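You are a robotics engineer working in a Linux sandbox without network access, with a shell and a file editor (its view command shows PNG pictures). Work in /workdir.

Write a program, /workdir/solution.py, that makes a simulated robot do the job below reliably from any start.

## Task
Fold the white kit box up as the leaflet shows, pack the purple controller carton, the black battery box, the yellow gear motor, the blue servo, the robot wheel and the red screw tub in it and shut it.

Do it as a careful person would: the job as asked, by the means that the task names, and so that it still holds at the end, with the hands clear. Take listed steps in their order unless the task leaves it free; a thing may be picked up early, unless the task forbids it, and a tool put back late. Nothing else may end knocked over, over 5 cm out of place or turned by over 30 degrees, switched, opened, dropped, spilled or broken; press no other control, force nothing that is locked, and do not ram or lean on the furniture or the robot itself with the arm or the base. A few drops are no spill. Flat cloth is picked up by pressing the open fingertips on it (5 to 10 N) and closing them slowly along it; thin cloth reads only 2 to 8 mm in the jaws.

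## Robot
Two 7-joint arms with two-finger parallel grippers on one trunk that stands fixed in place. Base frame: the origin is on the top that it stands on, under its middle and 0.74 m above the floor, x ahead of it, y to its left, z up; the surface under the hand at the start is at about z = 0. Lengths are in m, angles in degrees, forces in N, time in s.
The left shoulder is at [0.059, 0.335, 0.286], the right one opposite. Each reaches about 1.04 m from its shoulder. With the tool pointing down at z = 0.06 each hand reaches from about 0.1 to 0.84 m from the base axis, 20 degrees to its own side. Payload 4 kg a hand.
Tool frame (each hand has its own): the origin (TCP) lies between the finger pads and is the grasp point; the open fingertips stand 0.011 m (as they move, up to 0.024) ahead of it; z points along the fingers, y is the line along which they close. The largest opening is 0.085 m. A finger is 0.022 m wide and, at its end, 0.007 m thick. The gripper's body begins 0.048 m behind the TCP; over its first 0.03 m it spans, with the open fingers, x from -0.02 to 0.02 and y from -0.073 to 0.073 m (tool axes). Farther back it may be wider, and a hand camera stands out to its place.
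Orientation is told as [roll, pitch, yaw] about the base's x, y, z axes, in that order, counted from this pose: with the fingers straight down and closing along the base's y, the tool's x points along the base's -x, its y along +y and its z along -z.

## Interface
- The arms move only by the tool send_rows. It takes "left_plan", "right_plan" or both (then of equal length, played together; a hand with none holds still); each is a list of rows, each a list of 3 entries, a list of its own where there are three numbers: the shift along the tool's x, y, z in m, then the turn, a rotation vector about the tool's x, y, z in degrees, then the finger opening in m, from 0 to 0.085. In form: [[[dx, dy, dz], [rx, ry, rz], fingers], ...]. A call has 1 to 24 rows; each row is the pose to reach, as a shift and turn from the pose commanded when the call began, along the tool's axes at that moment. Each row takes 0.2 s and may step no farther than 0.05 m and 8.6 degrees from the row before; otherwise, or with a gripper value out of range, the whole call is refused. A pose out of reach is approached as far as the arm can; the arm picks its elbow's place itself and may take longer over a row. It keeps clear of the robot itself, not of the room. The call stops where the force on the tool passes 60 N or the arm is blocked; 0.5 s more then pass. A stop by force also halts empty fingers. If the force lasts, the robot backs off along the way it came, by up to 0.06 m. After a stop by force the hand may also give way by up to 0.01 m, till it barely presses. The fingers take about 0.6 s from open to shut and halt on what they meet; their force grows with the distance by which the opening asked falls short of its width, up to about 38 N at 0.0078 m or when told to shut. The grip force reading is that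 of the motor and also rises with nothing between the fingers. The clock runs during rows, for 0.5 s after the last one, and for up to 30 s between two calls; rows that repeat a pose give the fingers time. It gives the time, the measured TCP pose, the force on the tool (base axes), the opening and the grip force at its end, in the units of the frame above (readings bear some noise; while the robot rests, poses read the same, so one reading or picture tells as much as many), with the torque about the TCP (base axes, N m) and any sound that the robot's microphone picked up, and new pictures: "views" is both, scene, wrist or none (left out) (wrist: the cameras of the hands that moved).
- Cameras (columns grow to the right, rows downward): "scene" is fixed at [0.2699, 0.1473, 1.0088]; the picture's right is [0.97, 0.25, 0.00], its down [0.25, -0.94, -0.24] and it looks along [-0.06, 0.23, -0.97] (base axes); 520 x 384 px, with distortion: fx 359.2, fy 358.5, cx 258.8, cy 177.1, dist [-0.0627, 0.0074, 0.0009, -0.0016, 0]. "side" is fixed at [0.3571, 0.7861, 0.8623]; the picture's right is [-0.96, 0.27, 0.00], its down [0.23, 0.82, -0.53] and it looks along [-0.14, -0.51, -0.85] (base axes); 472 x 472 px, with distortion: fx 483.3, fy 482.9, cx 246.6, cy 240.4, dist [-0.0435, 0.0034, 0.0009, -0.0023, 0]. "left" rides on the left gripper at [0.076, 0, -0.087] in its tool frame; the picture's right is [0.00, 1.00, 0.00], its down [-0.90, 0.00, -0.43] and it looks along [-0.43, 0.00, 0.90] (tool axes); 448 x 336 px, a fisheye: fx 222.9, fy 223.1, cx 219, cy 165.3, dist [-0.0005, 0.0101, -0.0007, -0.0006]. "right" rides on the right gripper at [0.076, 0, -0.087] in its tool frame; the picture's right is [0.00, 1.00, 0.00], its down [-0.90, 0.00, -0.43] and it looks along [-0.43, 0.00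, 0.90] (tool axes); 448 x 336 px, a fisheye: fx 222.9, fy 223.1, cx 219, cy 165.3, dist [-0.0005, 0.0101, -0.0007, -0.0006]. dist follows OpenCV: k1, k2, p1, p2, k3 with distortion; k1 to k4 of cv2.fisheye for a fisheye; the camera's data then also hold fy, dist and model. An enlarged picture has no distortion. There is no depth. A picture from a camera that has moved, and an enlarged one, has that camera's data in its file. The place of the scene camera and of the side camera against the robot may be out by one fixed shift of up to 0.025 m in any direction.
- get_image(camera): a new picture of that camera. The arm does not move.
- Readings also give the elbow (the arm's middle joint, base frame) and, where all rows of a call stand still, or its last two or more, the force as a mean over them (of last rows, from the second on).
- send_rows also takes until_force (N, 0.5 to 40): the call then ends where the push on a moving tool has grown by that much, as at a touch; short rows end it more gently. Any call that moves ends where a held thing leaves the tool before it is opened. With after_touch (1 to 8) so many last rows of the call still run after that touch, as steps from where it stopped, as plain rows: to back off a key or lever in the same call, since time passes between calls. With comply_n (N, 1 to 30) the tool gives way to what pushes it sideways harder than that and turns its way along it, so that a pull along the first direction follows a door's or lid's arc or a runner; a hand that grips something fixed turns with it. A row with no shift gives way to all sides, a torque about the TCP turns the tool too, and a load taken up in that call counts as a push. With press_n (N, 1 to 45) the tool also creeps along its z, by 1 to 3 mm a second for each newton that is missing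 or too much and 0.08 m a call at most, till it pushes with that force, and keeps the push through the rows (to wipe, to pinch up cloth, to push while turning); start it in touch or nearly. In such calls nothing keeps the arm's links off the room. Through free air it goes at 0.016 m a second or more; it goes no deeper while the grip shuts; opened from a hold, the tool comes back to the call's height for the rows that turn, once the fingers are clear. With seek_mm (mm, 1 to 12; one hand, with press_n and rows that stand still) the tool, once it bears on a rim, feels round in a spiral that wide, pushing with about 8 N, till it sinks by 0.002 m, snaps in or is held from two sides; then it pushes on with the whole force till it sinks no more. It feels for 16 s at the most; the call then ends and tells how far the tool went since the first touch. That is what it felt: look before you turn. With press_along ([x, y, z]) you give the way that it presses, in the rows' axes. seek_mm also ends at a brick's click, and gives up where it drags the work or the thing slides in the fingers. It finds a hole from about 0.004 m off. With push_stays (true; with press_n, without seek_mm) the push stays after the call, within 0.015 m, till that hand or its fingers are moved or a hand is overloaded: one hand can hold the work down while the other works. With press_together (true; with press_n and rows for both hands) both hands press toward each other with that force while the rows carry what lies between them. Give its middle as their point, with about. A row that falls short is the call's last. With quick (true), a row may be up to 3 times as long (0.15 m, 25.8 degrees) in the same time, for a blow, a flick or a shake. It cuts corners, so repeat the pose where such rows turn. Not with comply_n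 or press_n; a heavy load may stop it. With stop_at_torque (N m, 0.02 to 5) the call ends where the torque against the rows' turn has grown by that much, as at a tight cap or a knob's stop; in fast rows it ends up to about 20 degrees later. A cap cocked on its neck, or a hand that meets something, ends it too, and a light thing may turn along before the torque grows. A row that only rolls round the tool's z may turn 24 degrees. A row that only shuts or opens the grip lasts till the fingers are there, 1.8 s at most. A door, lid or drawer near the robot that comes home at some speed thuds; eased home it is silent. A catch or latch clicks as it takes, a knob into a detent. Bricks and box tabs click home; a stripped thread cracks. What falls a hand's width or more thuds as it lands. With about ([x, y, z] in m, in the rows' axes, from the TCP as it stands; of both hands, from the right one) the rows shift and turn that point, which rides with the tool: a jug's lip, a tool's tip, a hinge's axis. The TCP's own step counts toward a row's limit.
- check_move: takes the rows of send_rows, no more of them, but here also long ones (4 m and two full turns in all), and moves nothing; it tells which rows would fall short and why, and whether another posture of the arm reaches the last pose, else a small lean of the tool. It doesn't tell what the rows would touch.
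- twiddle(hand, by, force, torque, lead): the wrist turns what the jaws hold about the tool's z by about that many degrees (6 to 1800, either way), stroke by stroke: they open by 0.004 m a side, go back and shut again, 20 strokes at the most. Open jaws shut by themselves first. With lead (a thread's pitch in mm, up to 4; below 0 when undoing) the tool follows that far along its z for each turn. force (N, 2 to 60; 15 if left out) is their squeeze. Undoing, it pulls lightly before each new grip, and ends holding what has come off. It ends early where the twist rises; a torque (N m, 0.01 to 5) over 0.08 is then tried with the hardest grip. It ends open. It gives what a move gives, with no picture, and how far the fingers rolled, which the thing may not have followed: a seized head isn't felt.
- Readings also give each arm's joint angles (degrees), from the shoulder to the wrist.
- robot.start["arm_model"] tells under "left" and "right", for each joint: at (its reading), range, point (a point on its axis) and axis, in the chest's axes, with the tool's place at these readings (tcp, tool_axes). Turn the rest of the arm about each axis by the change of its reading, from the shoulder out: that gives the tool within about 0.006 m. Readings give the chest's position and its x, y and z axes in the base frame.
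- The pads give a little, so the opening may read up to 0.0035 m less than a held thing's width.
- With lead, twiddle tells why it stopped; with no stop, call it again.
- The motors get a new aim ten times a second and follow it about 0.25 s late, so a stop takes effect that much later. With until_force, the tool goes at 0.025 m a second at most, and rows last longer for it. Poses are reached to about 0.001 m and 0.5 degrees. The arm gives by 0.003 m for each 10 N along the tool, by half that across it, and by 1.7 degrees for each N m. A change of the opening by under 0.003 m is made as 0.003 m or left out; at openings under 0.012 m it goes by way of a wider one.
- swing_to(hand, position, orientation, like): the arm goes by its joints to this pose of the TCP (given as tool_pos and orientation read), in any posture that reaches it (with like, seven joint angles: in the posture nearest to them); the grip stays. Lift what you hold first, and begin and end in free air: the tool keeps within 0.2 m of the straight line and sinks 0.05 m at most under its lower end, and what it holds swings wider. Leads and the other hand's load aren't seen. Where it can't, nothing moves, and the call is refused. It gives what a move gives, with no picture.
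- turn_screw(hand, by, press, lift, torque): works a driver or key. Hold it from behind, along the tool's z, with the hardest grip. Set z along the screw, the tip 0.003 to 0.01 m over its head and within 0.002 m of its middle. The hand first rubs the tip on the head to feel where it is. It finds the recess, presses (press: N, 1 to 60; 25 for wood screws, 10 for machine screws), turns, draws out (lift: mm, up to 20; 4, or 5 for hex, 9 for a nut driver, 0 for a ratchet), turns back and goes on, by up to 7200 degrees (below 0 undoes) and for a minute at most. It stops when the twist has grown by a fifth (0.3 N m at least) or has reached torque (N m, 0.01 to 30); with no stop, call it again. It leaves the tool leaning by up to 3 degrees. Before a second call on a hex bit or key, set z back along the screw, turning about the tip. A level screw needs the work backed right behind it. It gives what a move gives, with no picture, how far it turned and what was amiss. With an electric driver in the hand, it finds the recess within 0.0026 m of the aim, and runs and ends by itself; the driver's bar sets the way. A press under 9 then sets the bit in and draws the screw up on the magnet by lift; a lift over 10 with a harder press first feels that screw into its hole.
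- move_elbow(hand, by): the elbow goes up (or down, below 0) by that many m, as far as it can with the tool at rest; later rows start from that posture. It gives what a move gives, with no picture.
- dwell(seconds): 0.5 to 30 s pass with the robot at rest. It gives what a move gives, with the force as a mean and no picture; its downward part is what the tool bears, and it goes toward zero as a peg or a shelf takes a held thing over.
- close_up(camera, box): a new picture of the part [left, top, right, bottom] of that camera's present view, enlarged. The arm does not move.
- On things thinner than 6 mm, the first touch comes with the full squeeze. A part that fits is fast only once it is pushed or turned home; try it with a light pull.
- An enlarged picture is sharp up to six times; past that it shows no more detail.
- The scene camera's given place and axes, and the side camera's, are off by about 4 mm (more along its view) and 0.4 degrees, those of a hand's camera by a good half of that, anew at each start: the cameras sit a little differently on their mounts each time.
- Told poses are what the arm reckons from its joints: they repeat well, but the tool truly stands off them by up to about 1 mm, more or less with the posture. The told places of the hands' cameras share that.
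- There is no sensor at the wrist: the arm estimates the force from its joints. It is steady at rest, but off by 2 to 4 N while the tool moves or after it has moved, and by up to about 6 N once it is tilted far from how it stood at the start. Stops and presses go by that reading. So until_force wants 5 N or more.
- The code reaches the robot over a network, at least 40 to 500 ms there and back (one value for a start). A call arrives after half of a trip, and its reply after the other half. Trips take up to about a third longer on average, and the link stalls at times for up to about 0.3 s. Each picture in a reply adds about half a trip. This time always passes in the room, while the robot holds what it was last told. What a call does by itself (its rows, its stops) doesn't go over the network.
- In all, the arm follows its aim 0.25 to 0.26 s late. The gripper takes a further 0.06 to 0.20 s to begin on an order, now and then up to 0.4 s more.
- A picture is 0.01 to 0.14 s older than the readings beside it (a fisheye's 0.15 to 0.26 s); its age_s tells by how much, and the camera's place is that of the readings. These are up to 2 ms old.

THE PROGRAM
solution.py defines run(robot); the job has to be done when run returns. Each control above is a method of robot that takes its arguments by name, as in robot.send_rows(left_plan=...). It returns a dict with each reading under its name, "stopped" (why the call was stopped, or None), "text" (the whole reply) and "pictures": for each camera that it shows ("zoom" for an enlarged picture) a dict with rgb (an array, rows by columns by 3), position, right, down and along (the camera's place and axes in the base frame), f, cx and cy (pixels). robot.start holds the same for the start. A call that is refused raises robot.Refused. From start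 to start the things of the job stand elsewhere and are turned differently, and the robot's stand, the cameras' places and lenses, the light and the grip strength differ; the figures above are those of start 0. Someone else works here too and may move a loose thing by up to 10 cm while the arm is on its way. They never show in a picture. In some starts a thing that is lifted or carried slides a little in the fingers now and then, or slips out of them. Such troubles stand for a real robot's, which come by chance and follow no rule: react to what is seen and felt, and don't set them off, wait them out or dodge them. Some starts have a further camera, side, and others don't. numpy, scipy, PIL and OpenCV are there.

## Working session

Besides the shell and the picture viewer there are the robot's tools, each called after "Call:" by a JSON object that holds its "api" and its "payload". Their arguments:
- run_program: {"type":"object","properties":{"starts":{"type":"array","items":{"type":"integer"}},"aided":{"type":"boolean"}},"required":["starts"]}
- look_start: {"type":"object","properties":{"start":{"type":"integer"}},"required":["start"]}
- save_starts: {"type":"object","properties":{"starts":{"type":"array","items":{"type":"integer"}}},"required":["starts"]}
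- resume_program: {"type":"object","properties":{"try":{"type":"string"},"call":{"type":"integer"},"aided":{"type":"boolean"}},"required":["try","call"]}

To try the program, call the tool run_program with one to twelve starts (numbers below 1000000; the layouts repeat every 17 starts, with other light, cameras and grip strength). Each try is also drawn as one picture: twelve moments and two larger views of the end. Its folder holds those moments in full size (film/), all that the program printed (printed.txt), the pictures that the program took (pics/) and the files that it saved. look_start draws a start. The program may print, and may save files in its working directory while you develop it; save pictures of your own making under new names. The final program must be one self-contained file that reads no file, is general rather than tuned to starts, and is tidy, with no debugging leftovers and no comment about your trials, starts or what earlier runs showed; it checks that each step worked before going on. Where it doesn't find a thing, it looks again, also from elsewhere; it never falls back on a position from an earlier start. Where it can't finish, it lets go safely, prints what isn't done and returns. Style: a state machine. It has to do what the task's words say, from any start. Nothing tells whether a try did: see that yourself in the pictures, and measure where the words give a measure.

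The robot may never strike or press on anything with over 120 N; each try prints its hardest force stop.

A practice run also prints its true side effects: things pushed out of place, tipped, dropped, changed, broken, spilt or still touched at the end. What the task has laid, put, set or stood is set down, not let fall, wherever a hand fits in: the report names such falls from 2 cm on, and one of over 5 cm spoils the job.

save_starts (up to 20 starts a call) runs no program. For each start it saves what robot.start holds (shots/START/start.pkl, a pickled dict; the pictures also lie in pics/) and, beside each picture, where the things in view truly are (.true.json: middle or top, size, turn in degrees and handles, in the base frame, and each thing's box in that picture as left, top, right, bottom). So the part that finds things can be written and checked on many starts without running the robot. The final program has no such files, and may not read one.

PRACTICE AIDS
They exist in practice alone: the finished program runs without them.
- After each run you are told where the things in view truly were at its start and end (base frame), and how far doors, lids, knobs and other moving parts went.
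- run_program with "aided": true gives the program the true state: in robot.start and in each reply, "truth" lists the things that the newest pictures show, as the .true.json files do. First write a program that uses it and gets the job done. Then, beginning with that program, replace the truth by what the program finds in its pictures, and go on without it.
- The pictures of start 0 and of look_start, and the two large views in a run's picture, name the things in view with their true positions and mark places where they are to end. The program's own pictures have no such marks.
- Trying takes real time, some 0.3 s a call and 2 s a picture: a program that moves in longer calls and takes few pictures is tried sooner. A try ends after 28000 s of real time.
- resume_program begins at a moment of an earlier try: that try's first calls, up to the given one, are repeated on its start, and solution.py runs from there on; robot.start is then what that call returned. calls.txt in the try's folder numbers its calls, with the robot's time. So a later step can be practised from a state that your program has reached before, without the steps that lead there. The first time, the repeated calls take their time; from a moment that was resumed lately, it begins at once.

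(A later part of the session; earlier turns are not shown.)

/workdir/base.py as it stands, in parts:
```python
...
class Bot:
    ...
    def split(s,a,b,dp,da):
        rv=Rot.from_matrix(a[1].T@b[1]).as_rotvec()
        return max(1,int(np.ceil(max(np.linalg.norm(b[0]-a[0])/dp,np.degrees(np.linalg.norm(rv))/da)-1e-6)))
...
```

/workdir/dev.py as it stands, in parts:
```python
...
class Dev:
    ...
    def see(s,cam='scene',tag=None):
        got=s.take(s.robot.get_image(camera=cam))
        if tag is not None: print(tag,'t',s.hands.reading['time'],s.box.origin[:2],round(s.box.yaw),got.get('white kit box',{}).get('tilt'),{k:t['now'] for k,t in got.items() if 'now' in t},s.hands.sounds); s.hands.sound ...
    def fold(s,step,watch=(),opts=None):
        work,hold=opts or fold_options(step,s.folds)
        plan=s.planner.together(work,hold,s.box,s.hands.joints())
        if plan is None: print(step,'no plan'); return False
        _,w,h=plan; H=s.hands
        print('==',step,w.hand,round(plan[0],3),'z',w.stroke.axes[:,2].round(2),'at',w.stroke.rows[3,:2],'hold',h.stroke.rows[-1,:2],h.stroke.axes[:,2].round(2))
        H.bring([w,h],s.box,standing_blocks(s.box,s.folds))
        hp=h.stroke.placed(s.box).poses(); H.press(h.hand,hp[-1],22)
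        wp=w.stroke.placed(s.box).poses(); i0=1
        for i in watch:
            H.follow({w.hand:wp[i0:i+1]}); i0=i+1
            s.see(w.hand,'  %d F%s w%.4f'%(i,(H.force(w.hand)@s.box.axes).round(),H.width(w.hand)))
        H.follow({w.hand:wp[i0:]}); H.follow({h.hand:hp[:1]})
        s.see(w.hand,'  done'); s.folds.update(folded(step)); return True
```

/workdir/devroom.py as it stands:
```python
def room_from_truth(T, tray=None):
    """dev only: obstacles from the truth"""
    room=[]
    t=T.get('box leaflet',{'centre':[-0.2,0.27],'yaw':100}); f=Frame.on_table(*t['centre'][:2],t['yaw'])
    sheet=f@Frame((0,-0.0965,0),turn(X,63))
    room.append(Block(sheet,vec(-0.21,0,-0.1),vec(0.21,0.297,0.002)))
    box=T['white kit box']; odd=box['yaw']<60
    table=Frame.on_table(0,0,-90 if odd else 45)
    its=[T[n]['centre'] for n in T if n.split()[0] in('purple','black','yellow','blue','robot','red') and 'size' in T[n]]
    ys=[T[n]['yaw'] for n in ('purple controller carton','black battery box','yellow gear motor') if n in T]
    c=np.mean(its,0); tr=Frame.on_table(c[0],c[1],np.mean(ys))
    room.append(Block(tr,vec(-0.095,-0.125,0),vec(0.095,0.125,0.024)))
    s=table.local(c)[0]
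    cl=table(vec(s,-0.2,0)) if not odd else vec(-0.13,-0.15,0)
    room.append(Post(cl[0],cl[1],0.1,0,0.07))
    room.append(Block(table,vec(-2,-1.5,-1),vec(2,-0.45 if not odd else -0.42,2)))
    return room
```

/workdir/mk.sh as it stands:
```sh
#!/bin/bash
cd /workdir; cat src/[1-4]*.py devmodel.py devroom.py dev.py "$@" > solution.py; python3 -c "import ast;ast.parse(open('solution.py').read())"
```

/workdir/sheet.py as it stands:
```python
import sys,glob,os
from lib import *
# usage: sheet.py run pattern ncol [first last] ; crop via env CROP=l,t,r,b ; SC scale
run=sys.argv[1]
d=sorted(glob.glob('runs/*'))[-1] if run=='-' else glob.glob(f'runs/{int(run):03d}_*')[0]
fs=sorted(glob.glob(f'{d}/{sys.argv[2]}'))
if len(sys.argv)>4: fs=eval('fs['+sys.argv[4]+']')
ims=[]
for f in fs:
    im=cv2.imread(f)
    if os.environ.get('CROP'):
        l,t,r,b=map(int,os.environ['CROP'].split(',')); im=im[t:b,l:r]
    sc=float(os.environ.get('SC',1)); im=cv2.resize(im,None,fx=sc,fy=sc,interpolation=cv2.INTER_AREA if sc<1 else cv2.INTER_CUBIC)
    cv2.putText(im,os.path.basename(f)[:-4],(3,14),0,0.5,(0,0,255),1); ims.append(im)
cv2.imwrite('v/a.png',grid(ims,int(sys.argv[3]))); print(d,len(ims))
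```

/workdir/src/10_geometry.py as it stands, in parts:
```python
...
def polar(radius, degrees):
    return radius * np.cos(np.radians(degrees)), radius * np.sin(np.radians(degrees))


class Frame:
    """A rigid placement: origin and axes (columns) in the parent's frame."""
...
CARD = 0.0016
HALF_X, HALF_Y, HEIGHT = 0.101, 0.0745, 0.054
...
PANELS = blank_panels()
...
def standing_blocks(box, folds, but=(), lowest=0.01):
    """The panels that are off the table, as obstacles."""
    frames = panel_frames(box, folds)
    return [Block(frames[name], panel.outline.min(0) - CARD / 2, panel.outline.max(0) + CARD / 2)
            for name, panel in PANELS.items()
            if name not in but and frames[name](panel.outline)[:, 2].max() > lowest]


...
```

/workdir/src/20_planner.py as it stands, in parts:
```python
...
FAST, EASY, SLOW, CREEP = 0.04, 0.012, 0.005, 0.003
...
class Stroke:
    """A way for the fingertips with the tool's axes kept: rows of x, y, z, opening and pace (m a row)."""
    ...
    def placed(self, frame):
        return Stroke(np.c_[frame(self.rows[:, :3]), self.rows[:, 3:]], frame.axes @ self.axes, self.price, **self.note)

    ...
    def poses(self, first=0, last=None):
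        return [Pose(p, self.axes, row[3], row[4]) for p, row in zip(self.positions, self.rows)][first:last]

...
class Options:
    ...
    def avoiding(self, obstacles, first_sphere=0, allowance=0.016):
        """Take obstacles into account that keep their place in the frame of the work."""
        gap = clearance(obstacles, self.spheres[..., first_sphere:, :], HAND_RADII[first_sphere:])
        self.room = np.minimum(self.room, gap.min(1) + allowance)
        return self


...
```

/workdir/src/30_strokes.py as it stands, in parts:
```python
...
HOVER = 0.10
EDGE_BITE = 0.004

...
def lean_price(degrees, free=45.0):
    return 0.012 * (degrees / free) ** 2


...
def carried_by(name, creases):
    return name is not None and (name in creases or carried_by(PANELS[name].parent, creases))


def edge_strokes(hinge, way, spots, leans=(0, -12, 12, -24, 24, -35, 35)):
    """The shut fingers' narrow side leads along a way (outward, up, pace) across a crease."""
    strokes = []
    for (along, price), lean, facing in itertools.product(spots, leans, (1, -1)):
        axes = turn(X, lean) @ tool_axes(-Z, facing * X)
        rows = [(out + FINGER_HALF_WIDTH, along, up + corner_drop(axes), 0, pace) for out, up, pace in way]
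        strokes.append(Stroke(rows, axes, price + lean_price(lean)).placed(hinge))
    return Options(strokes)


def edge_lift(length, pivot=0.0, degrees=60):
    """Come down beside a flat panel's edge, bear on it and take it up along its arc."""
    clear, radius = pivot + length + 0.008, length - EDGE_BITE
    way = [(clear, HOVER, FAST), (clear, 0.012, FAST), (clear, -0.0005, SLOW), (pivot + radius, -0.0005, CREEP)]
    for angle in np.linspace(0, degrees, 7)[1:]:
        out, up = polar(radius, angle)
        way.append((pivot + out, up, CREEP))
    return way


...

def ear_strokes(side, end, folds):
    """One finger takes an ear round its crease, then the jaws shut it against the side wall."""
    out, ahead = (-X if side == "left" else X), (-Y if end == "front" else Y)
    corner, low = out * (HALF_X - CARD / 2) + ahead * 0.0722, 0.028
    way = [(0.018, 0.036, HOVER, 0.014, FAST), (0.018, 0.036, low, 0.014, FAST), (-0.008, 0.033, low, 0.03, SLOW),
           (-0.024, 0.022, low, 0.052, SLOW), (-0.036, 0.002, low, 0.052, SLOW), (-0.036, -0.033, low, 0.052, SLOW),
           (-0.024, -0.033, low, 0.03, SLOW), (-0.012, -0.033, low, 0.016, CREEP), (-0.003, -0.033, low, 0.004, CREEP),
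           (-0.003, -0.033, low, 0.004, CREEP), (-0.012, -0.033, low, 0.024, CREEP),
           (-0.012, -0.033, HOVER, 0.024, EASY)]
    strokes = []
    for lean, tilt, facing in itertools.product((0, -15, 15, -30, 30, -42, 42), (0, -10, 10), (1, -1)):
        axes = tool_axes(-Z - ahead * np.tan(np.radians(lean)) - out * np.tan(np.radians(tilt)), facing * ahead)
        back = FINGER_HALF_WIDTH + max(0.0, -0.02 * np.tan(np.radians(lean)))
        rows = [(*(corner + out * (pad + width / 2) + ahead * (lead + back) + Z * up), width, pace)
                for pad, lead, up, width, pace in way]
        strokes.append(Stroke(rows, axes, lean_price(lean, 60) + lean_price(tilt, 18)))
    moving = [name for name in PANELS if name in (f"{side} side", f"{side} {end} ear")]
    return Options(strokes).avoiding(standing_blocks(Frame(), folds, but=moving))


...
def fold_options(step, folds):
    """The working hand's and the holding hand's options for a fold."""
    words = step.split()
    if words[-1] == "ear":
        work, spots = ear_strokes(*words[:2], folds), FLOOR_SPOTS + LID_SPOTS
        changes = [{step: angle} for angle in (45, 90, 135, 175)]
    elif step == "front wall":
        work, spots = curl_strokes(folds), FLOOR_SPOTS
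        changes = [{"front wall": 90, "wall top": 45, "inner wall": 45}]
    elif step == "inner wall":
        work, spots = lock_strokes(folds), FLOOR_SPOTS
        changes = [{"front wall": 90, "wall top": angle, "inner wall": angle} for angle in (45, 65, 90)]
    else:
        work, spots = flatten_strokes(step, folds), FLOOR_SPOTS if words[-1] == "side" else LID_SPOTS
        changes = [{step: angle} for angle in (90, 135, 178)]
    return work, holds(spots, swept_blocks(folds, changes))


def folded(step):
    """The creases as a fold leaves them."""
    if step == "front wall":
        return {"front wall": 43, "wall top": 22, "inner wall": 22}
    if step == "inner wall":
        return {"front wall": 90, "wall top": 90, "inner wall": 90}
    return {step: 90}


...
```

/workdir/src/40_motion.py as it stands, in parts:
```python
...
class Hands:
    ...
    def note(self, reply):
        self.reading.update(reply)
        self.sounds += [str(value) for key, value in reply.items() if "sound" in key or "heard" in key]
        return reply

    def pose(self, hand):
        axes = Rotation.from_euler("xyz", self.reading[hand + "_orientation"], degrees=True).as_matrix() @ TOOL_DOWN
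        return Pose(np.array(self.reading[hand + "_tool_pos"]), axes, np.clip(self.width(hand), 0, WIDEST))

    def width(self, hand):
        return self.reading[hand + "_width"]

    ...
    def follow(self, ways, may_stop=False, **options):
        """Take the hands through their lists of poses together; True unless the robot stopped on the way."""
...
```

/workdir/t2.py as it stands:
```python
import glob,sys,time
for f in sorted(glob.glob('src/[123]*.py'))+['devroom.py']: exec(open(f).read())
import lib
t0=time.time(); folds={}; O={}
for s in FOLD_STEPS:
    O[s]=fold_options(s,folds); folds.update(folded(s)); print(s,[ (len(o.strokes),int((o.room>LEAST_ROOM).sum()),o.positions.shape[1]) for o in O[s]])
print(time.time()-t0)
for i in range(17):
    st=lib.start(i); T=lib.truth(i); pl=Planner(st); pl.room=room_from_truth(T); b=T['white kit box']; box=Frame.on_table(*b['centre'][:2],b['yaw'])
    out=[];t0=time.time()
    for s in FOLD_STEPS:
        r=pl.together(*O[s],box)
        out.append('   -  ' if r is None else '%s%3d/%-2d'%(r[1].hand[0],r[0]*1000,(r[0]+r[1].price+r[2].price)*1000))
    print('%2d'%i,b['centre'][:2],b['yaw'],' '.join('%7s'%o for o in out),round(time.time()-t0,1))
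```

View /workdir/v/a.png

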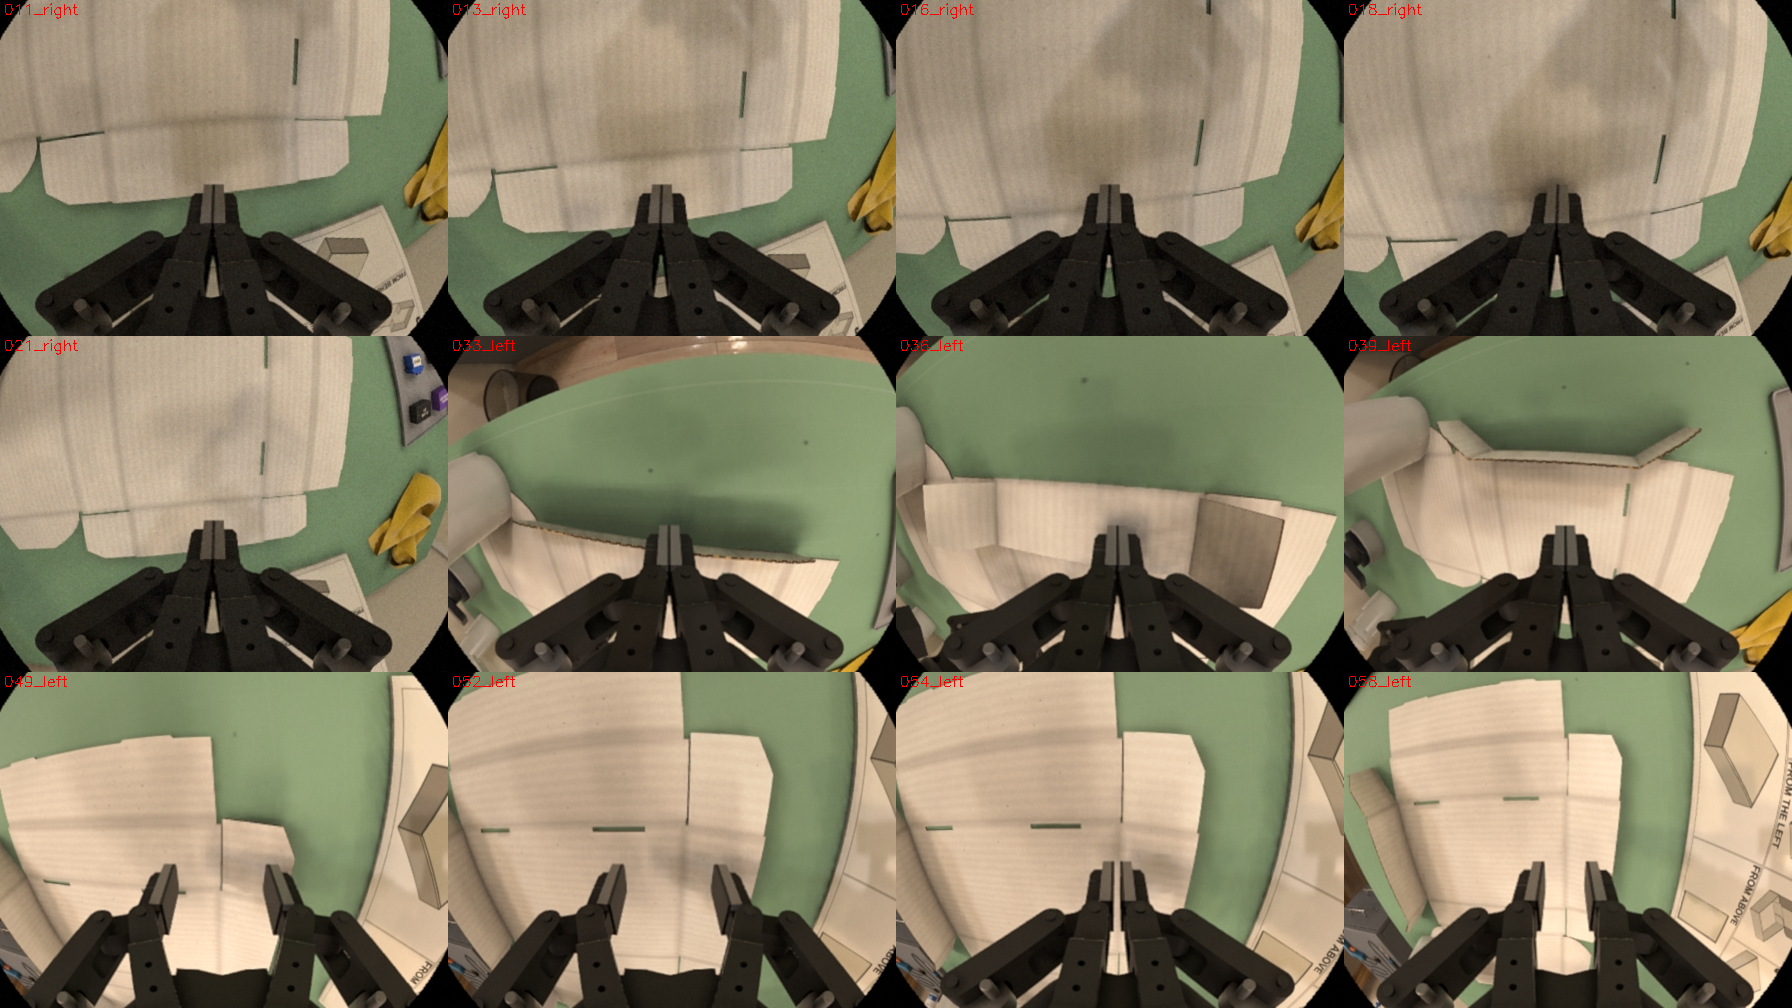

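```bash
cd /workdir
python3 - <<'EOF'
s=open('src/30_strokes.py').read()
a=s.index('def edge_lift'); b=s.index('def ear_strokes')
s=s[:a]+'''def edge_lift(length, pivot, degrees):
    """Bear on a flat panel's edge and take it up along its arc; the first pass only sets it off the table."""
    clear, radius = pivot + length + 0.008, length - EDGE_BITE
    way = [(clear, HOVER, FAST), (clear, 0.012, FAST)]
    for top in (38, degrees):
        way += [(clear, -0.0005, SLOW), (pivot + radius, -0.0005, CREEP)]
        for angle in np.linspace(0, top, 5)[1:]:
            out, up = polar(radius, angle)
            way.append((pivot + out, up, SLOW))
        way += [(clear, up - 0.004, EASY), (clear, 0.008, EASY)]
    return way[:-2]


def flatten_strokes(name, folds):
    """Take a flat panel up and lay it over, so that it springs back to nearly upright."""
    panel, furthest = PANELS[name], 150 if "side" in name else 172
    way, radius = edge_lift(panel.length, 0, 40), panel.length - 0.014
    for angle in np.linspace(70, furthest, 7):
        out, up = polar(radius, angle)
        way.append((out, up + 2 * CARD * max(angle - 90, 0) / 90, SLOW))
    way += [(way[-1][0], 0.06, EASY), (way[-1][0], HOVER, FAST)]
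    reach = 0.02 if "wing" in name else 0.055
    spots = [(along, 0.05 * abs(along)) for along in np.linspace(-reach, reach, 5)]
    moving = [other for other in PANELS if carried_by(other, [name])]
    return edge_strokes(panel.hinge, way, spots).avoiding(standing_blocks(Frame(), folds, but=moving))


def curl_strokes(folds):
    """Take the inner wall up and push it on till the front wall stands and the inner wall lies over the box."""
    wall, inner = PANELS["front wall"], PANELS["inner wall"]
    way = edge_lift(inner.length + 0.002, wall.length + 0.0028, 30)
    way += [(0.075, 0.033, SLOW), (0.052, 0.049, SLOW), (0.025, 0.066, SLOW), (-0.007, 0.068, SLOW),
            (-0.03, 0.05, SLOW), (-0.02, 0.125, EASY)]
    spots = [(along, 0.05 * abs(along)) for along in (0, -0.022, 0.022)]
    moving = [other for other in PANELS if carried_by(other, ["front wall"])]
    return edge_strokes(wall.hinge, way, spots).avoiding(standing_blocks(Frame(), folds, but=moving))


'''+s[b:]
s=s.replace('''[(0.018, 0.036, HOVER, 0.014, FAST), (0.018, 0.036, low, 0.014, FAST), (-0.008, 0.033, low, 0.03, SLOW),
           (-0.024, 0.022, low, 0.052, SLOW), (-0.036, 0.002, low, 0.052, SLOW), (-0.036, -0.033, low, 0.052, SLOW),
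           (-0.024, -0.033, low, 0.03, SLOW),''','''[(0.034, 0.036, HOVER, 0.014, FAST), (0.034, 0.036, low, 0.014, FAST), (-0.008, 0.033, low, 0.03, EASY),
           (-0.024, 0.022, low, 0.06, SLOW), (-0.036, 0.002, low, 0.06, SLOW), (-0.036, -0.033, low, 0.06, SLOW),
           (-0.024, -0.033, low, 0.034, SLOW),''')
s=s.replace("(-0.003, -0.033, low, 0.004, CREEP), (-0.012, -0.033, low, 0.024, CREEP),\n           (-0.012, -0.033, HOVER, 0.024, EASY)]","(-0.003, -0.033, low, 0.004, CREEP), (-0.012, -0.033, low, 0.034, CREEP),\n           (-0.012, -0.033, HOVER, 0.034, EASY)]")
s=s.replace("    return {step: 90}","    return {step: 76 if step.endswith(\"side\") else 86}")
s=s.replace("for angle in (90, 135, 178)]","for angle in (90, 125, 150 if words[-1] == \"side\" else 175)]")
open('src/30_strokes.py','w').write(s)
d=open('dev.py').read()
d=d.replace("{k:t['now'] for k,t in got.items() if 'now' in t},","' '.join('%s=%g'%(''.join(w[0] for w in k.split())+k[-1]*(k=='lid'),round(t['now'])) for k,t in got.items() if 'now' in t and abs(t['now'])>1.5),")
open('dev.py','w').write(d)
EOF
cat > e7.py <<'EOF'
def run(robot):
    d=Dev(robot)
    d.fold('left side',(7,10,15,22))
    d.fold('right side',(22,))
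    d.fold('left front ear',(3,5,9))
    d.fold('right front ear',(9,))
    d.fold('left back ear',(9,))
    d.fold('front wall',(7,10,15,16,17,18,19,20))
    d.fold('inner wall',(1,3,5,7,8,10))
    d.fold('left wing',(22,))
    d.fold('tuck flap',(22,))
    d.see('scene','end')
EOF
./mk.sh e7.py
```

```text
(no output)
```

Call:
{"api": "run_program", "payload": {"starts": [1], "aided": true}}

```text
start 1: the program ran to its end; ended at 231 s after 137 calls; force stops 0; side effects: none; picture: runs/014_start1/film.png
truly, at the start (base frame, m): white kit box middle [0.31, 0.35, 0.001], turned 127.0 degrees; purple controller carton middle [0.608, 0.663, 0.013], turned -115.0 degrees; white kit box inside top [0.31, 0.349, 0.002], turned 127.0 degrees; black battery box middle [0.569, 0.584, 0.013], turned -118.0 degrees; yellow gear motor middle [0.539, 0.697, 0.014], turned -114.0 degrees; blue servo middle [0.502, 0.617, 0.012], turned -117.0 degrees; robot wheel middle [0.471, 0.73, 0.013], turned -113.0 degrees; red screw tub middle [0.432, 0.651, 0.014], turned -116.0 degrees; box leaflet middle [0.548, 0.109, 0.133], turned -137.0 degrees; white kit box left back ear middle [0.308, 0.188, 0.001], turned to 0.0 degrees (shut 90.0, open 0.0); white kit box left lid wing middle [0.222, 0.133, 0.001], turned to 0.0 degrees (shut 90.0, open 0.0); white kit box left side middle [0.388, 0.249, 0.001], turned to 0.0 degrees (shut 90.0, open 0.0); white kit box right front ear middle [0.314, 0.513, 0.001], turned to -0.0 degrees (shut 90.0, open 0.0); white kit box back wall middle [0.23, 0.289, 0.001], turned to -0.0 degrees (shut 90.0, open 0.0); white kit box left front ear middle [0.468, 0.311, 0.001], turned to -0.0 degrees (shut 90.0,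 open 0.0); white kit box right side middle [0.233, 0.451, 0.001], turned to 0.0 degrees (shut 90.0, open 0.0)
truly, at the end (base frame, m): white kit box middle [0.313, 0.354, 0.001], turned 127.0 degrees; purple controller carton middle [0.608, 0.663, 0.013], turned -115.0 degrees; white kit box inside top [0.312, 0.353, 0.002], turned 127.0 degrees; black battery box middle [0.569, 0.584, 0.013], turned -118.0 degrees; yellow gear motor middle [0.539, 0.697, 0.014], turned -114.0 degrees; blue servo middle [0.502, 0.617, 0.012], turned -117.0 degrees; robot wheel middle [0.471, 0.73, 0.013], turned -113.0 degrees; red screw tub middle [0.432, 0.651, 0.014], turned -116.0 degrees; white kit box back wall middle [0.232, 0.293, 0.001], turned to -0.0 degrees (shut 90.0, open 0.0); white kit box right back ear middle [0.165, 0.383, 0.025], turned to -1.0 degrees (shut 90.0, open 0.0); white kit box left lid wing middle [0.21, 0.154, 0.022], turned to 86.5 degrees (shut 90.0, open 0.0); white kit box lid flap middle [0.079, 0.179, 0.001], turned to 0.1 degrees (shut 90.0, open 0.0); white kit box lid middle [0.154, 0.235, 0.001], turned to 0.0 degrees (shut 90.0, open 0.0); white kit box right side middle [0.246, 0.443, 0.025], turned to 66.1 degrees (shut 90.0, open 0.0); white kit box left back ear middle [0.297, 0.207, 0.026], turned to 1.0 degrees (shut 90.0, open 0.0); white kit box right lid wing middle [0.08, 0.327, 0.001], turned to 0.5 degrees (shut 90.0, open 0.0)
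truly, parts that move: white kit box left back ear turns from 90 (shut) to 0 (open) degrees: 0 at the start, -7.8 to 1 on the way, 1 at the end; white kit box left lid wing turns from 90 (shut) to 0 (open) degrees: 0 at the start, 0 to 169 on the way, 86.5 at the end; white kit box left side turns from 90 (shut) to 0 (open) degrees: 0 at the start, 0 to 142.7 on the way, 72.8 at the end; white kit box right front ear turns from 90 (shut) to 0 (open) degrees: -0 at the start, -11.6 to 172 on the way, 93.9 at the end; white kit box back wall turns from 90 (shut) to 0 (open) degrees: -0 at the start, -0.1 to 0.3 on the way, -0 at the end; white kit box left front ear turns from 90 (shut) to 0 (open) degrees: -0 at the start, -7.8 to 172 on the way, 92.7 at the end; white kit box right side turns from 90 (shut) to 0 (open) degrees: 0 at the start, 0 to 144.7 on the way, 66.1 at the end; white kit box front wall turns from 90 (shut) to 0 (open) degrees: -0 at the start, -0.4 to 7.1 on the way, 0.1 at the end
 [ 0.1062 -0.1052] hold [-0.03  0.2 ] [ 0.18  0.18 -0.97]
  9 F[-1. -2. -1.] w0.0065 t 90.0 [0.312 0.352] 127 0 rfe=172 rs=90 []
  done t 93.7 [0.312 0.352] 127 0 rfe=94 rs=66 []
== left back ear right 0.027 z [ 0.  0. -1.] at [-0.1062  0.1052] hold [0.03 0.  ] [ 0.    0.26 -0.97]
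  9 F[-0. -0. -1.] w0.0032 t 110.2 [0.312 0.353] 127 0 ls=92 rs=66 rfe=94 lfe=93 []
  done t 113.9 [0.312 0.353] 127 0 ls=73 rfe=94 rs=66 lfe=93 []
== front wall left 0.02 z [-0.21  0.   -0.98] at [ 0.022  -0.1937] hold [0.03 0.05] [ 0.18 -0.18 -0.97]
  7 F[ 1. -7.  1.] w0.0000 t 128.7 [0.313 0.354] 127 0 iw=12 wt=13 rs=66 fw=7 rfe=94 []
  10 F[-2. -1.  1.] w0.0000 t 130.6 [0.313 0.354] 127 0 rs=66 rfe=94 []
  15 F[-0. -5. -2.] w0.0000 t 133.7 [0.313 0.354] 127 0 iw=9 wt=10 rs=66 fw=6 rfe=94 []
  16 F[ -1. -12.  13.] w0.0000 t 135.6 [0.312 0.354] 127 0 iw=46 wt=10 rs=66 rfe=94 []
  17 F[ 1. -1. -1.] w0.0000 t 137.5 [0.312 0.354] 127 0 iw=84 wt=13 rfe=94 rs=66 lfe=93 []
  18 F[ 1.  0. -2.] w0.0000 t 139.7 [0.312 0.354] 127 0 iw=44 rfe=94 wt=3 rs=66 lfe=93 []
  19 F[-0. -0. -1.] w0.0000 t 141.8 [0.312 0.354] 127 0 rfe=94 rs=66 iw=44 wt=3 lfe=93 []
  20 F[-1. -0. -1.] w0.0000 t 143.7 [0.312 0.354] 127 0 rfe=94 rs=66 wt=3 iw=44 lfe=93 []
  done t 147.0 [0.312 0.353] 127 0 rfe=94 rs=66 iw=44 lfe=93 []
== inner wall left 0.02 z [ 0.21  0.   -0.98] at [ 0.     -0.1048] hold [0.075 0.05 ] [ 0.35 -0.35 -0.87]
  1 F[ 1.  0. -2.] w0.0140 t 160.6 [0.312 0.354] 127 0 rs=66 iw=43 wt=3 lfe=93 rfe=94 []
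  3 F[ 2. -0. -1.] w0.0605 t 163.7 [0.312 0.354] 127 0 rs=66 iw=43 wt=3 lfe=93 rfe=94 []
  5 F[ 1. -1. -1.] w0.0752 t 166.2 [0.312 0.354] 127 0 rs=66 lfe=93 wt=3 iw=43 rfe=94 []
  7 F[-0.  0. -2.] w0.0495 t 168.3 [0.312 0.354] 127 0 rs=66 lfe=93 wt=3 iw=43 rfe=94 []
  8 F[ 0.  0. -2.] w0.0255 t 169.4 [0.312 0.354] 127 0 rs=66 lfe=93 wt=3 iw=43 rfe=94 []
  10 F[ 1.  2. -2.] w0.0047 t 170.8 [0.312 0.355] 127 0 wt=3 lfe=93 rs=66 iw=43 rfe=94 []
  done t 174.6 [0.312 0.353] 127 0 lfe=93 rfe=94 iw=43 wt=3 rs=66 []
== left wing right 0.017 z [ 0.  0. -1.] at [-0.1506  0.218 ] hold [0.03 0.15] [ 0.    0.71 -0.71]
  22 F[-0.  1.  3.] w0.0000 t 202.3 [0.312 0.353] 127 0 llw=169 rs=66 []
  done t 205.6 [0.312 0.353] 127 0 llw=86 rs=66 []
== tuck flap right 0.018 z [ 0.21  0.   -0.98] at [-0.0275  0.326 ] hold [0.03 0.15] [ 0.    0.71 -0.71]
  22 F[1. 0. 0.] w0.0000 t 227.2 [0.312 0.353] 127 0 llw=86 rs=66 []
  done t 231.1 [0.313 0.354] 127 0 llw=86 rs=66 []
end t 231.1 [0.313 0.354] 127 0 llw=86 rs=66 []
```

```bash
cd /workdir && cat $(ls -d runs/* | tail -1)/printed.txt | cut -c1-150
```

```text
== left side right 0.023 z [ 0.   -0.21 -0.98] at [-0.1612  0.    ] hold [ 0.075 -0.05 ] [ 0.    0.26 -0.97]
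  7 F[-0. -0. -2.] w0.0000 t 15.3 [0.31 0.35] 127 0 ls=2 []
  10 F[-0. -1. -1.] w0.0000 t 17.2 [0.31 0.35] 127 0 ls=2 []
  15 F[-5.  2. -1.] w0.0000 t 20.4 [0.31 0.35] 127 0 ls=39 []
  22 F[-3.  2.  5.] w0.0000 t 24.5 [0.31  0.351] 127 0 ls=143 lbe=-8 lfe=-8 []
  done t 27.4 [0.31  0.351] 127 0 ls=73 []
== right side left 0.025 z [ 0.    0.21 -0.98] at [ 0.1612 -0.0275] hold [-0.03  0.05] [-0.   -0.26 -0.97]
  22 F[3. 1. 4.] w0.0000 t 47.7 [0.313 0.352] 127 0 rs=145 rfe=-12 ls=72 rbe=-12 []
  done t 50.7 [0.312 0.351] 127 0 rs=73 ls=72 []
== left front ear left 0.026 z [ 0.  0. -1.] at [-0.1062 -0.1052] hold [-0.03  0.2 ] [ 0.18  0.18 -0.97]
  3 F[ 1. -1. -1.] w0.0595 t 65.0 [0.312 0.351] 127 0 lfe=57 ls=89 []
  5 F[ 2. -0. -2.] w0.0600 t 68.1 [0.312 0.351] 127 0 lfe=128 ls=77 []
  9 F[ 2. -1.  0.] w0.0065 t 70.5 [0.312 0.352] 127 0 lfe=172 ls=89 []
  done t 74.2 [0.312 0.352] 127 0 lfe=93 ls=65 []
== right front ear left 0.027 z [ 0.    0.26 -0.97] at [ 0.1062 -0.1052] hold [-0.03  0.2 ] [ 0.18  0.18 -0.97]
  9 F[-1. -2. -1.] w0.0065 t 90.0 [0.312 0.352] 127 0 rfe=172 rs=90 []
  done t 93.7 [0.312 0.352] 127 0 rfe=94 rs=66 []
== left back ear right 0.027 z [ 0.  0. -1.] at [-0.1062  0.1052] hold [0.03 0.  ] [ 0.    0.26 -0.97]
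  9 F[-0. -0. -1.] w0.0032 t 110.2 [0.312 0.353] 127 0 ls=92 rs=66 rfe=94 lfe=93 []
  done t 113.9 [0.312 0.353] 127 0 ls=73 rfe=94 rs=66 lfe=93 []
== front wall left 0.02 z [-0.21  0.   -0.98] at [ 0.022  -0.1937] hold [0.03 0.05] [ 0.18 -0.18 -0.97]
  7 F[ 1. -7.  1.] w0.0000 t 128.7 [0.313 0.354] 127 0 iw=12 wt=13 rs=66 fw=7 rfe=94 []
  10 F[-2. -1.  1.] w0.0000 t 130.6 [0.313 0.354] 127 0 rs=66 rfe=94 []
  15 F[-0. -5. -2.] w0.0000 t 133.7 [0.313 0.354] 127 0 iw=9 wt=10 rs=66 fw=6 rfe=94 []
  16 F[ -1. -12.  13.] w0.0000 t 135.6 [0.312 0.354] 127 0 iw=46 wt=10 rs=66 rfe=94 []
  17 F[ 1. -1. -1.] w0.0000 t 137.5 [0.312 0.354] 127 0 iw=84 wt=13 rfe=94 rs=66 lfe=93 []
  18 F[ 1.  0. -2.] w0.0000 t 139.7 [0.312 0.354] 127 0 iw=44 rfe=94 wt=3 rs=66 lfe=93 []
  19 F[-0. -0. -1.] w0.0000 t 141.8 [0.312 0.354] 127 0 rfe=94 rs=66 iw=44 wt=3 lfe=93 []
  20 F[-1. -0. -1.] w0.0000 t 143.7 [0.312 0.354] 127 0 rfe=94 rs=66 wt=3 iw=44 lfe=93 []
  done t 147.0 [0.312 0.353] 127 0 rfe=94 rs=66 iw=44 lfe=93 []
== inner wall left 0.02 z [ 0.21  0.   -0.98] at [ 0.     -0.1048] hold [0.075 0.05 ] [ 0.35 -0.35 -0.87]
  1 F[ 1.  0. -2.] w0.0140 t 160.6 [0.312 0.354] 127 0 rs=66 iw=43 wt=3 lfe=93 rfe=94 []
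  3 F[ 2. -0. -1.] w0.0605 t 163.7 [0.312 0.354] 127 0 rs=66 iw=43 wt=3 lfe=93 rfe=94 []
  5 F[ 1. -1. -1.] w0.0752 t 166.2 [0.312 0.354] 127 0 rs=66 lfe=93 wt=3 iw=43 rfe=94 []
  7 F[-0.  0. -2.] w0.0495 t 168.3 [0.312 0.354] 127 0 rs=66 lfe=93 wt=3 iw=43 rfe=94 []
  8 F[ 0.  0. -2.] w0.0255 t 169.4 [0.312 0.354] 127 0 rs=66 lfe=93 wt=3 iw=43 rfe=94 []
  10 F[ 1.  2. -2.] w0.0047 t 170.8 [0.312 0.355] 127 0 wt=3 lfe=93 rs=66 iw=43 rfe=94 []
  done t 174.6 [0.312 0.353] 127 0 lfe=93 rfe=94 iw=43 wt=3 rs=66 []
== left wing right 0.017 z [ 0.  0. -1.] at [-0.1506  0.218 ] hold [0.03 0.15] [ 0.    0.71 -0.71]
  22 F[-0.  1.  3.] w0.0000 t 202.3 [0.312 0.353] 127 0 llw=169 rs=66 []
  done t 205.6 [0.312 0.353] 127 0 llw=86 rs=66 []
== tuck flap right 0.018 z [ 0.21  0.   -0.98] at [-0.0275  0.326 ] hold [0.03 0.15] [ 0.    0.71 -0.71]
  22 F[1. 0. 0.] w0.0000 t 227.2 [0.312 0.353] 127 0 llw=86 rs=66 []
  done t 231.1 [0.313 0.354] 127 0 llw=86 rs=66 []
end t 231.1 [0.313 0.354] 127 0 llw=86 rs=66 []
```

```bash
cd /workdir && ls runs/014_start1/pics | grep png | tr '\n' ' '; python3 sheet.py - 'pics/*t.png' 4 '[14:17]' 2>/dev/null; python3 sheet.py - 'pics/*t.png' 4 '13:25'
```

```text
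000_left.png 000_right.png 000_scene.png 000_side.png 001_scene.png 010_right.png 012_right.png 015_right.png 017_right.png 021_right.png 034_left.png 037_left.png 047_left.png 050_left.png 052_left.png 056_left.png 066_left.png 070_left.png 080_right.png 083_right.png 093_left.png 096_left.png 098_left.png 100_left.png 103_left.png 105_left.png 107_left.png 109_left.png 113_left.png 122_left.png 125_left.png 127_left.png 129_left.png 131_left.png 133_left.png 137_left.png 148_right.png 151_right.png 161_right.png 164_right.png 165_scene.png runs/014_start1 12
```

View /workdir/v/a.png

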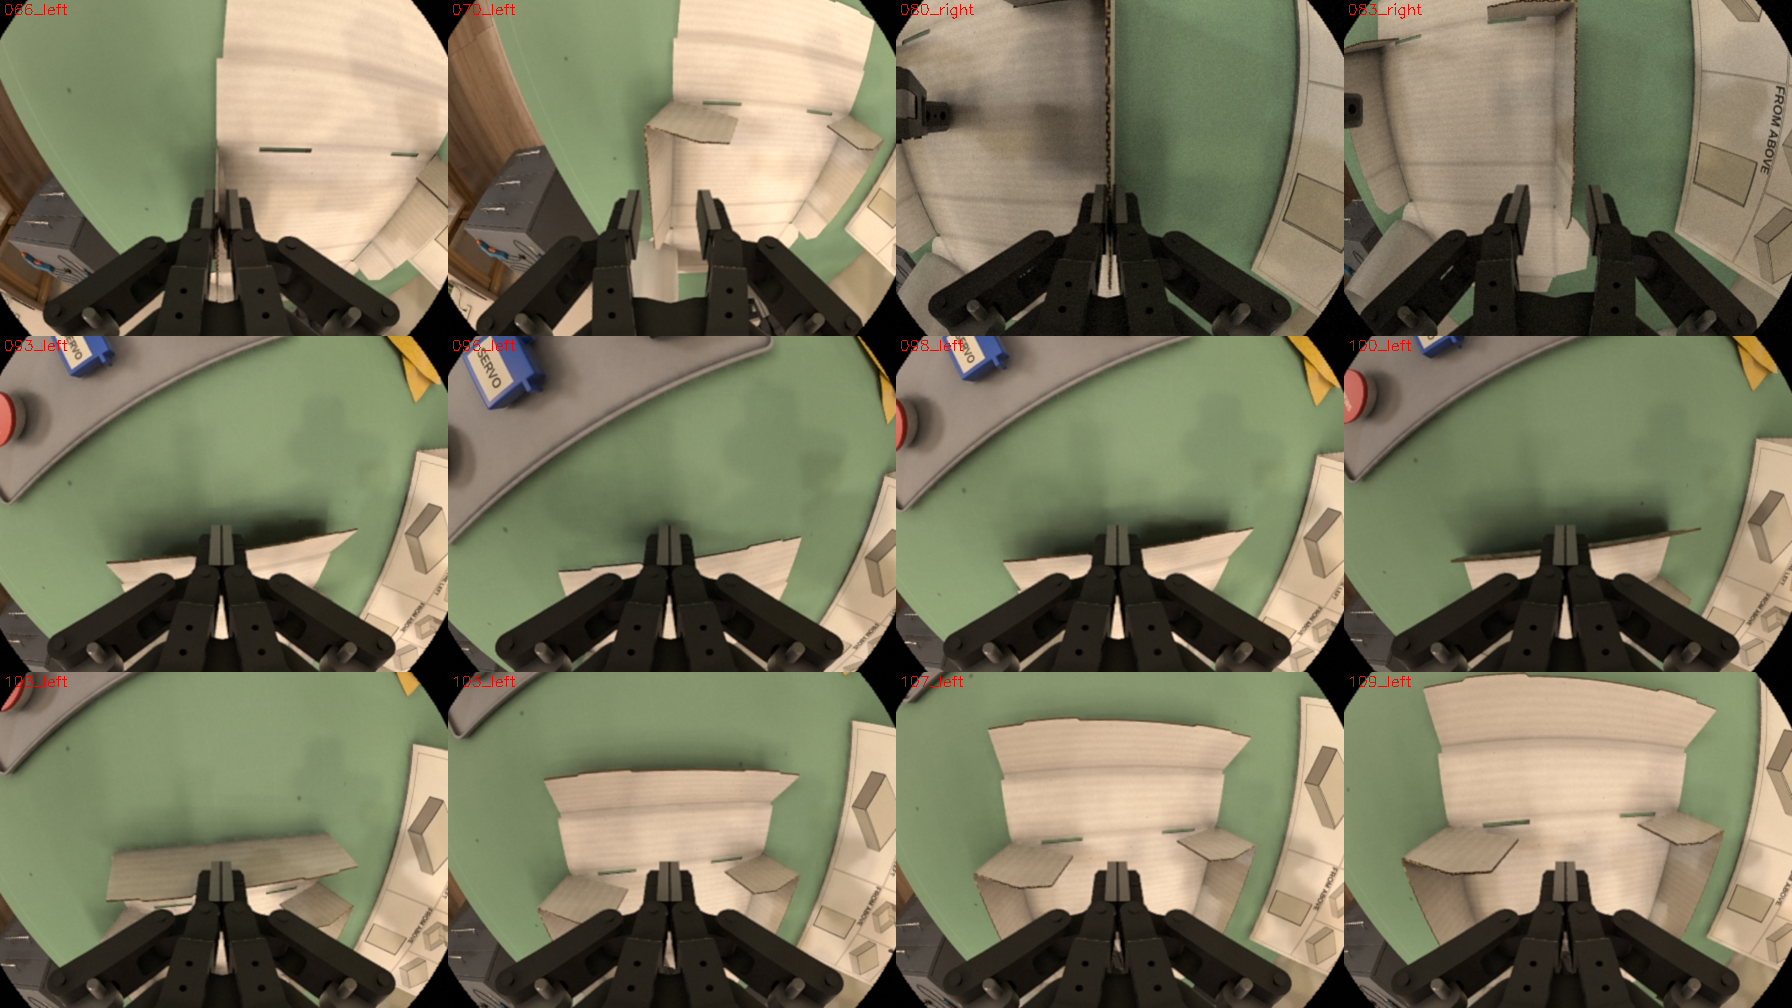

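```bash
cd /workdir
python3 - <<'EOF'
s=open('src/30_strokes.py').read()
a=s.index('def edge_lift'); b=s.index('def ear_strokes')
s=s[:a]+'''def peel_way(length, pivot):
    """Bear on a flat panel's edge, take it up along its arc and let it spring back."""
    clear, radius = pivot + length + 0.009, length - EDGE_BITE
    arc = [(pivot + out, up, 0.007) for out, up in (polar(radius, angle) for angle in (8, 16, 30, 45, 60))]
    return [(clear, HOVER, FAST), (clear, 0.01, FAST), (clear, -0.002, SLOW), (pivot + radius, -0.0015, SLOW),
            *arc, (clear, arc[-1][1] - 0.006, EASY), (clear, 0.01, FAST)]


BITE_ROW, PEEL_ROWS = 3, 11


def flatten_strokes(name, folds):
    """Take a flat panel up and lay it over, so that it springs back to nearly upright."""
    panel, furthest = PANELS[name], SIDE_FOLD if "side" in name else 178
    way, radius = peel_way(panel.length, 0), panel.length - 0.014
    way.append((panel.length - 0.002, 0.003, EASY))
    for angle in np.linspace(30, furthest, 9):
        out, up = polar(radius, angle)
        way.append((out, up + 2 * CARD * max(angle - 90, 0) / 90, 0.007))
    way += [(way[-1][0], 0.06, EASY), (way[-1][0], HOVER, FAST)]
    reach = 0.02 if "wing" in name else 0.055
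    spots = [(along, 0.05 * abs(along)) for along in np.linspace(-reach, reach, 5)]
    moving = [other for other in PANELS if carried_by(other, [name])]
    return edge_strokes(panel.hinge, way, spots).avoiding(standing_blocks(Frame(), folds, but=moving))


def curl_strokes(folds):
    """Take the inner wall up and push it on till the front wall stands and the inner wall lies over the box."""
    wall, inner = PANELS["front wall"], PANELS["inner wall"]
    way = peel_way(inner.length + 0.002, wall.length + 0.0028)
    way += [(0.105, 0.004, EASY), (0.085, 0.014, SLOW), (0.07, 0.024, SLOW), (0.05, 0.044, SLOW), (0.025, 0.062, SLOW),
            (-0.007, 0.068, SLOW), (-0.03, 0.05, SLOW), (-0.02, 0.125, EASY)]
    spots = [(along, 0.05 * abs(along)) for along in (0, -0.022, 0.022)]
    moving = [other for other in PANELS if carried_by(other, ["front wall"])]
    return edge_strokes(wall.hinge, way, spots).avoiding(standing_blocks(Frame(), folds, but=moving))


'''+s[b:]
s=s.replace("EDGE_BITE = 0.004","EDGE_BITE = 0.005\nSIDE_FOLD = 165")
s=s.replace("strokes.append(Stroke(rows, axes, price + lean_price(lean)).placed(hinge))","strokes.append(Stroke(rows, axes, price + lean_price(lean), lean=lean, outward=hinge.axes[:, 0]).placed(hinge))")
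s=s.replace("(0.034, 0.036, HOVER, 0.014, FAST), (0.034, 0.036, low, 0.014, FAST), (-0.008, 0.033, low, 0.03, EASY),","(0.058, 0.025, HOVER, 0.0, FAST), (0.058, 0.025, low, 0.0, FAST), (0.02, 0.034, low, 0.014, EASY),\n           (-0.008, 0.033, low, 0.03, EASY),")
s=s.replace("corner, low = out * (HALF_X - CARD / 2) + ahead * 0.0722, 0.028","corner, low = out * (HALF_X - CARD / 2) + ahead * 0.0722, 0.026")
open('src/30_strokes.py','w').write(s)
d=open('dev.py').read()
d='''def print(*a):
    open('log.txt','a').write(' '.join(str(x) for x in a)+'\\n')
'''+d
a=d.index("        wp=w.stroke.placed")
d=d[:a]+'''        wp=w.stroke.placed(s.box).poses(); i0=1
        def lag(): return ((H.pose(w.hand).position-H.aim[w.hand].position)@s.box.axes*1000).round(1)
        if 'outward' in w.stroke.note:
            out=s.box.axes@w.stroke.note['outward']; shift=0; name=step.replace('wing','lid wing').replace('tuck','lid').replace('front wall','inner wall')
            for k in range(3):
                sh=lambda ps:[p._replace(position=p.position+out*shift) for p in ps]
                H.follow({w.hand:sh(wp[1:BITE_ROW+1])}); l1=lag()
                H.follow({w.hand:sh(wp[BITE_ROW+1:PEEL_ROWS-2])}); l2=lag()
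                H.follow({w.hand:sh(wp[PEEL_ROWS-2:PEEL_ROWS])}); s.see(w.hand,'  peel lean %d %s %s'%(w.stroke.note['lean'],l1,l2))
                if s.T[name]['now']+(name=='inner wall')*s.T.get('wall top',{'now':0})['now']>15: break
            i0=PEEL_ROWS
        for i in watch:
            i%=len(wp)
            H.follow({w.hand:wp[i0:i+1]}); i0=i+1
            s.see(w.hand,'  %d lag%s w%.4f'%(i,lag(),H.width(w.hand)))
        H.follow({w.hand:wp[i0:]}); H.follow({h.hand:hp[:1]})
        s.see(w.hand,'  done'); s.folds.update(folded(step)); return True
    def leaning(s,step,lean):
        work,hold=fold_options(step,s.folds)
        work.prices=work.prices+np.array([0.001*abs(abs(k.note['lean'])-lean) for k in work.strokes]); return work,hold
'''
open('dev.py','w').write(d)
EOF
cat > e7.py <<'EOF'
def run(robot):
    global SIDE_FOLD
    d=Dev(robot)
    if abs(d.box.origin[0]-0.31)<0.003:
        SIDE_FOLD=160; d.fold('left side',(-3,))
        SIDE_FOLD=170; d.fold('right side',(-3,))
        d.fold('left front ear',(6,10))
        d.fold('right front ear',(6,10))
        d.fold('left back ear',(10,))
        d.fold('front wall',(13,14,15,16,17))
        d.fold('inner wall',(1,3,5,7,8,10))
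    else:
        lean={0.293:35,0.274:24,0.327:12}[round(d.box.origin[0],3)]
        for st in('tuck flap','left wing','left side','right side'): d.fold(st,(-3,),d.leaning(st,lean))
EOF
./mk.sh e7.py
```

```text
(no output)
```

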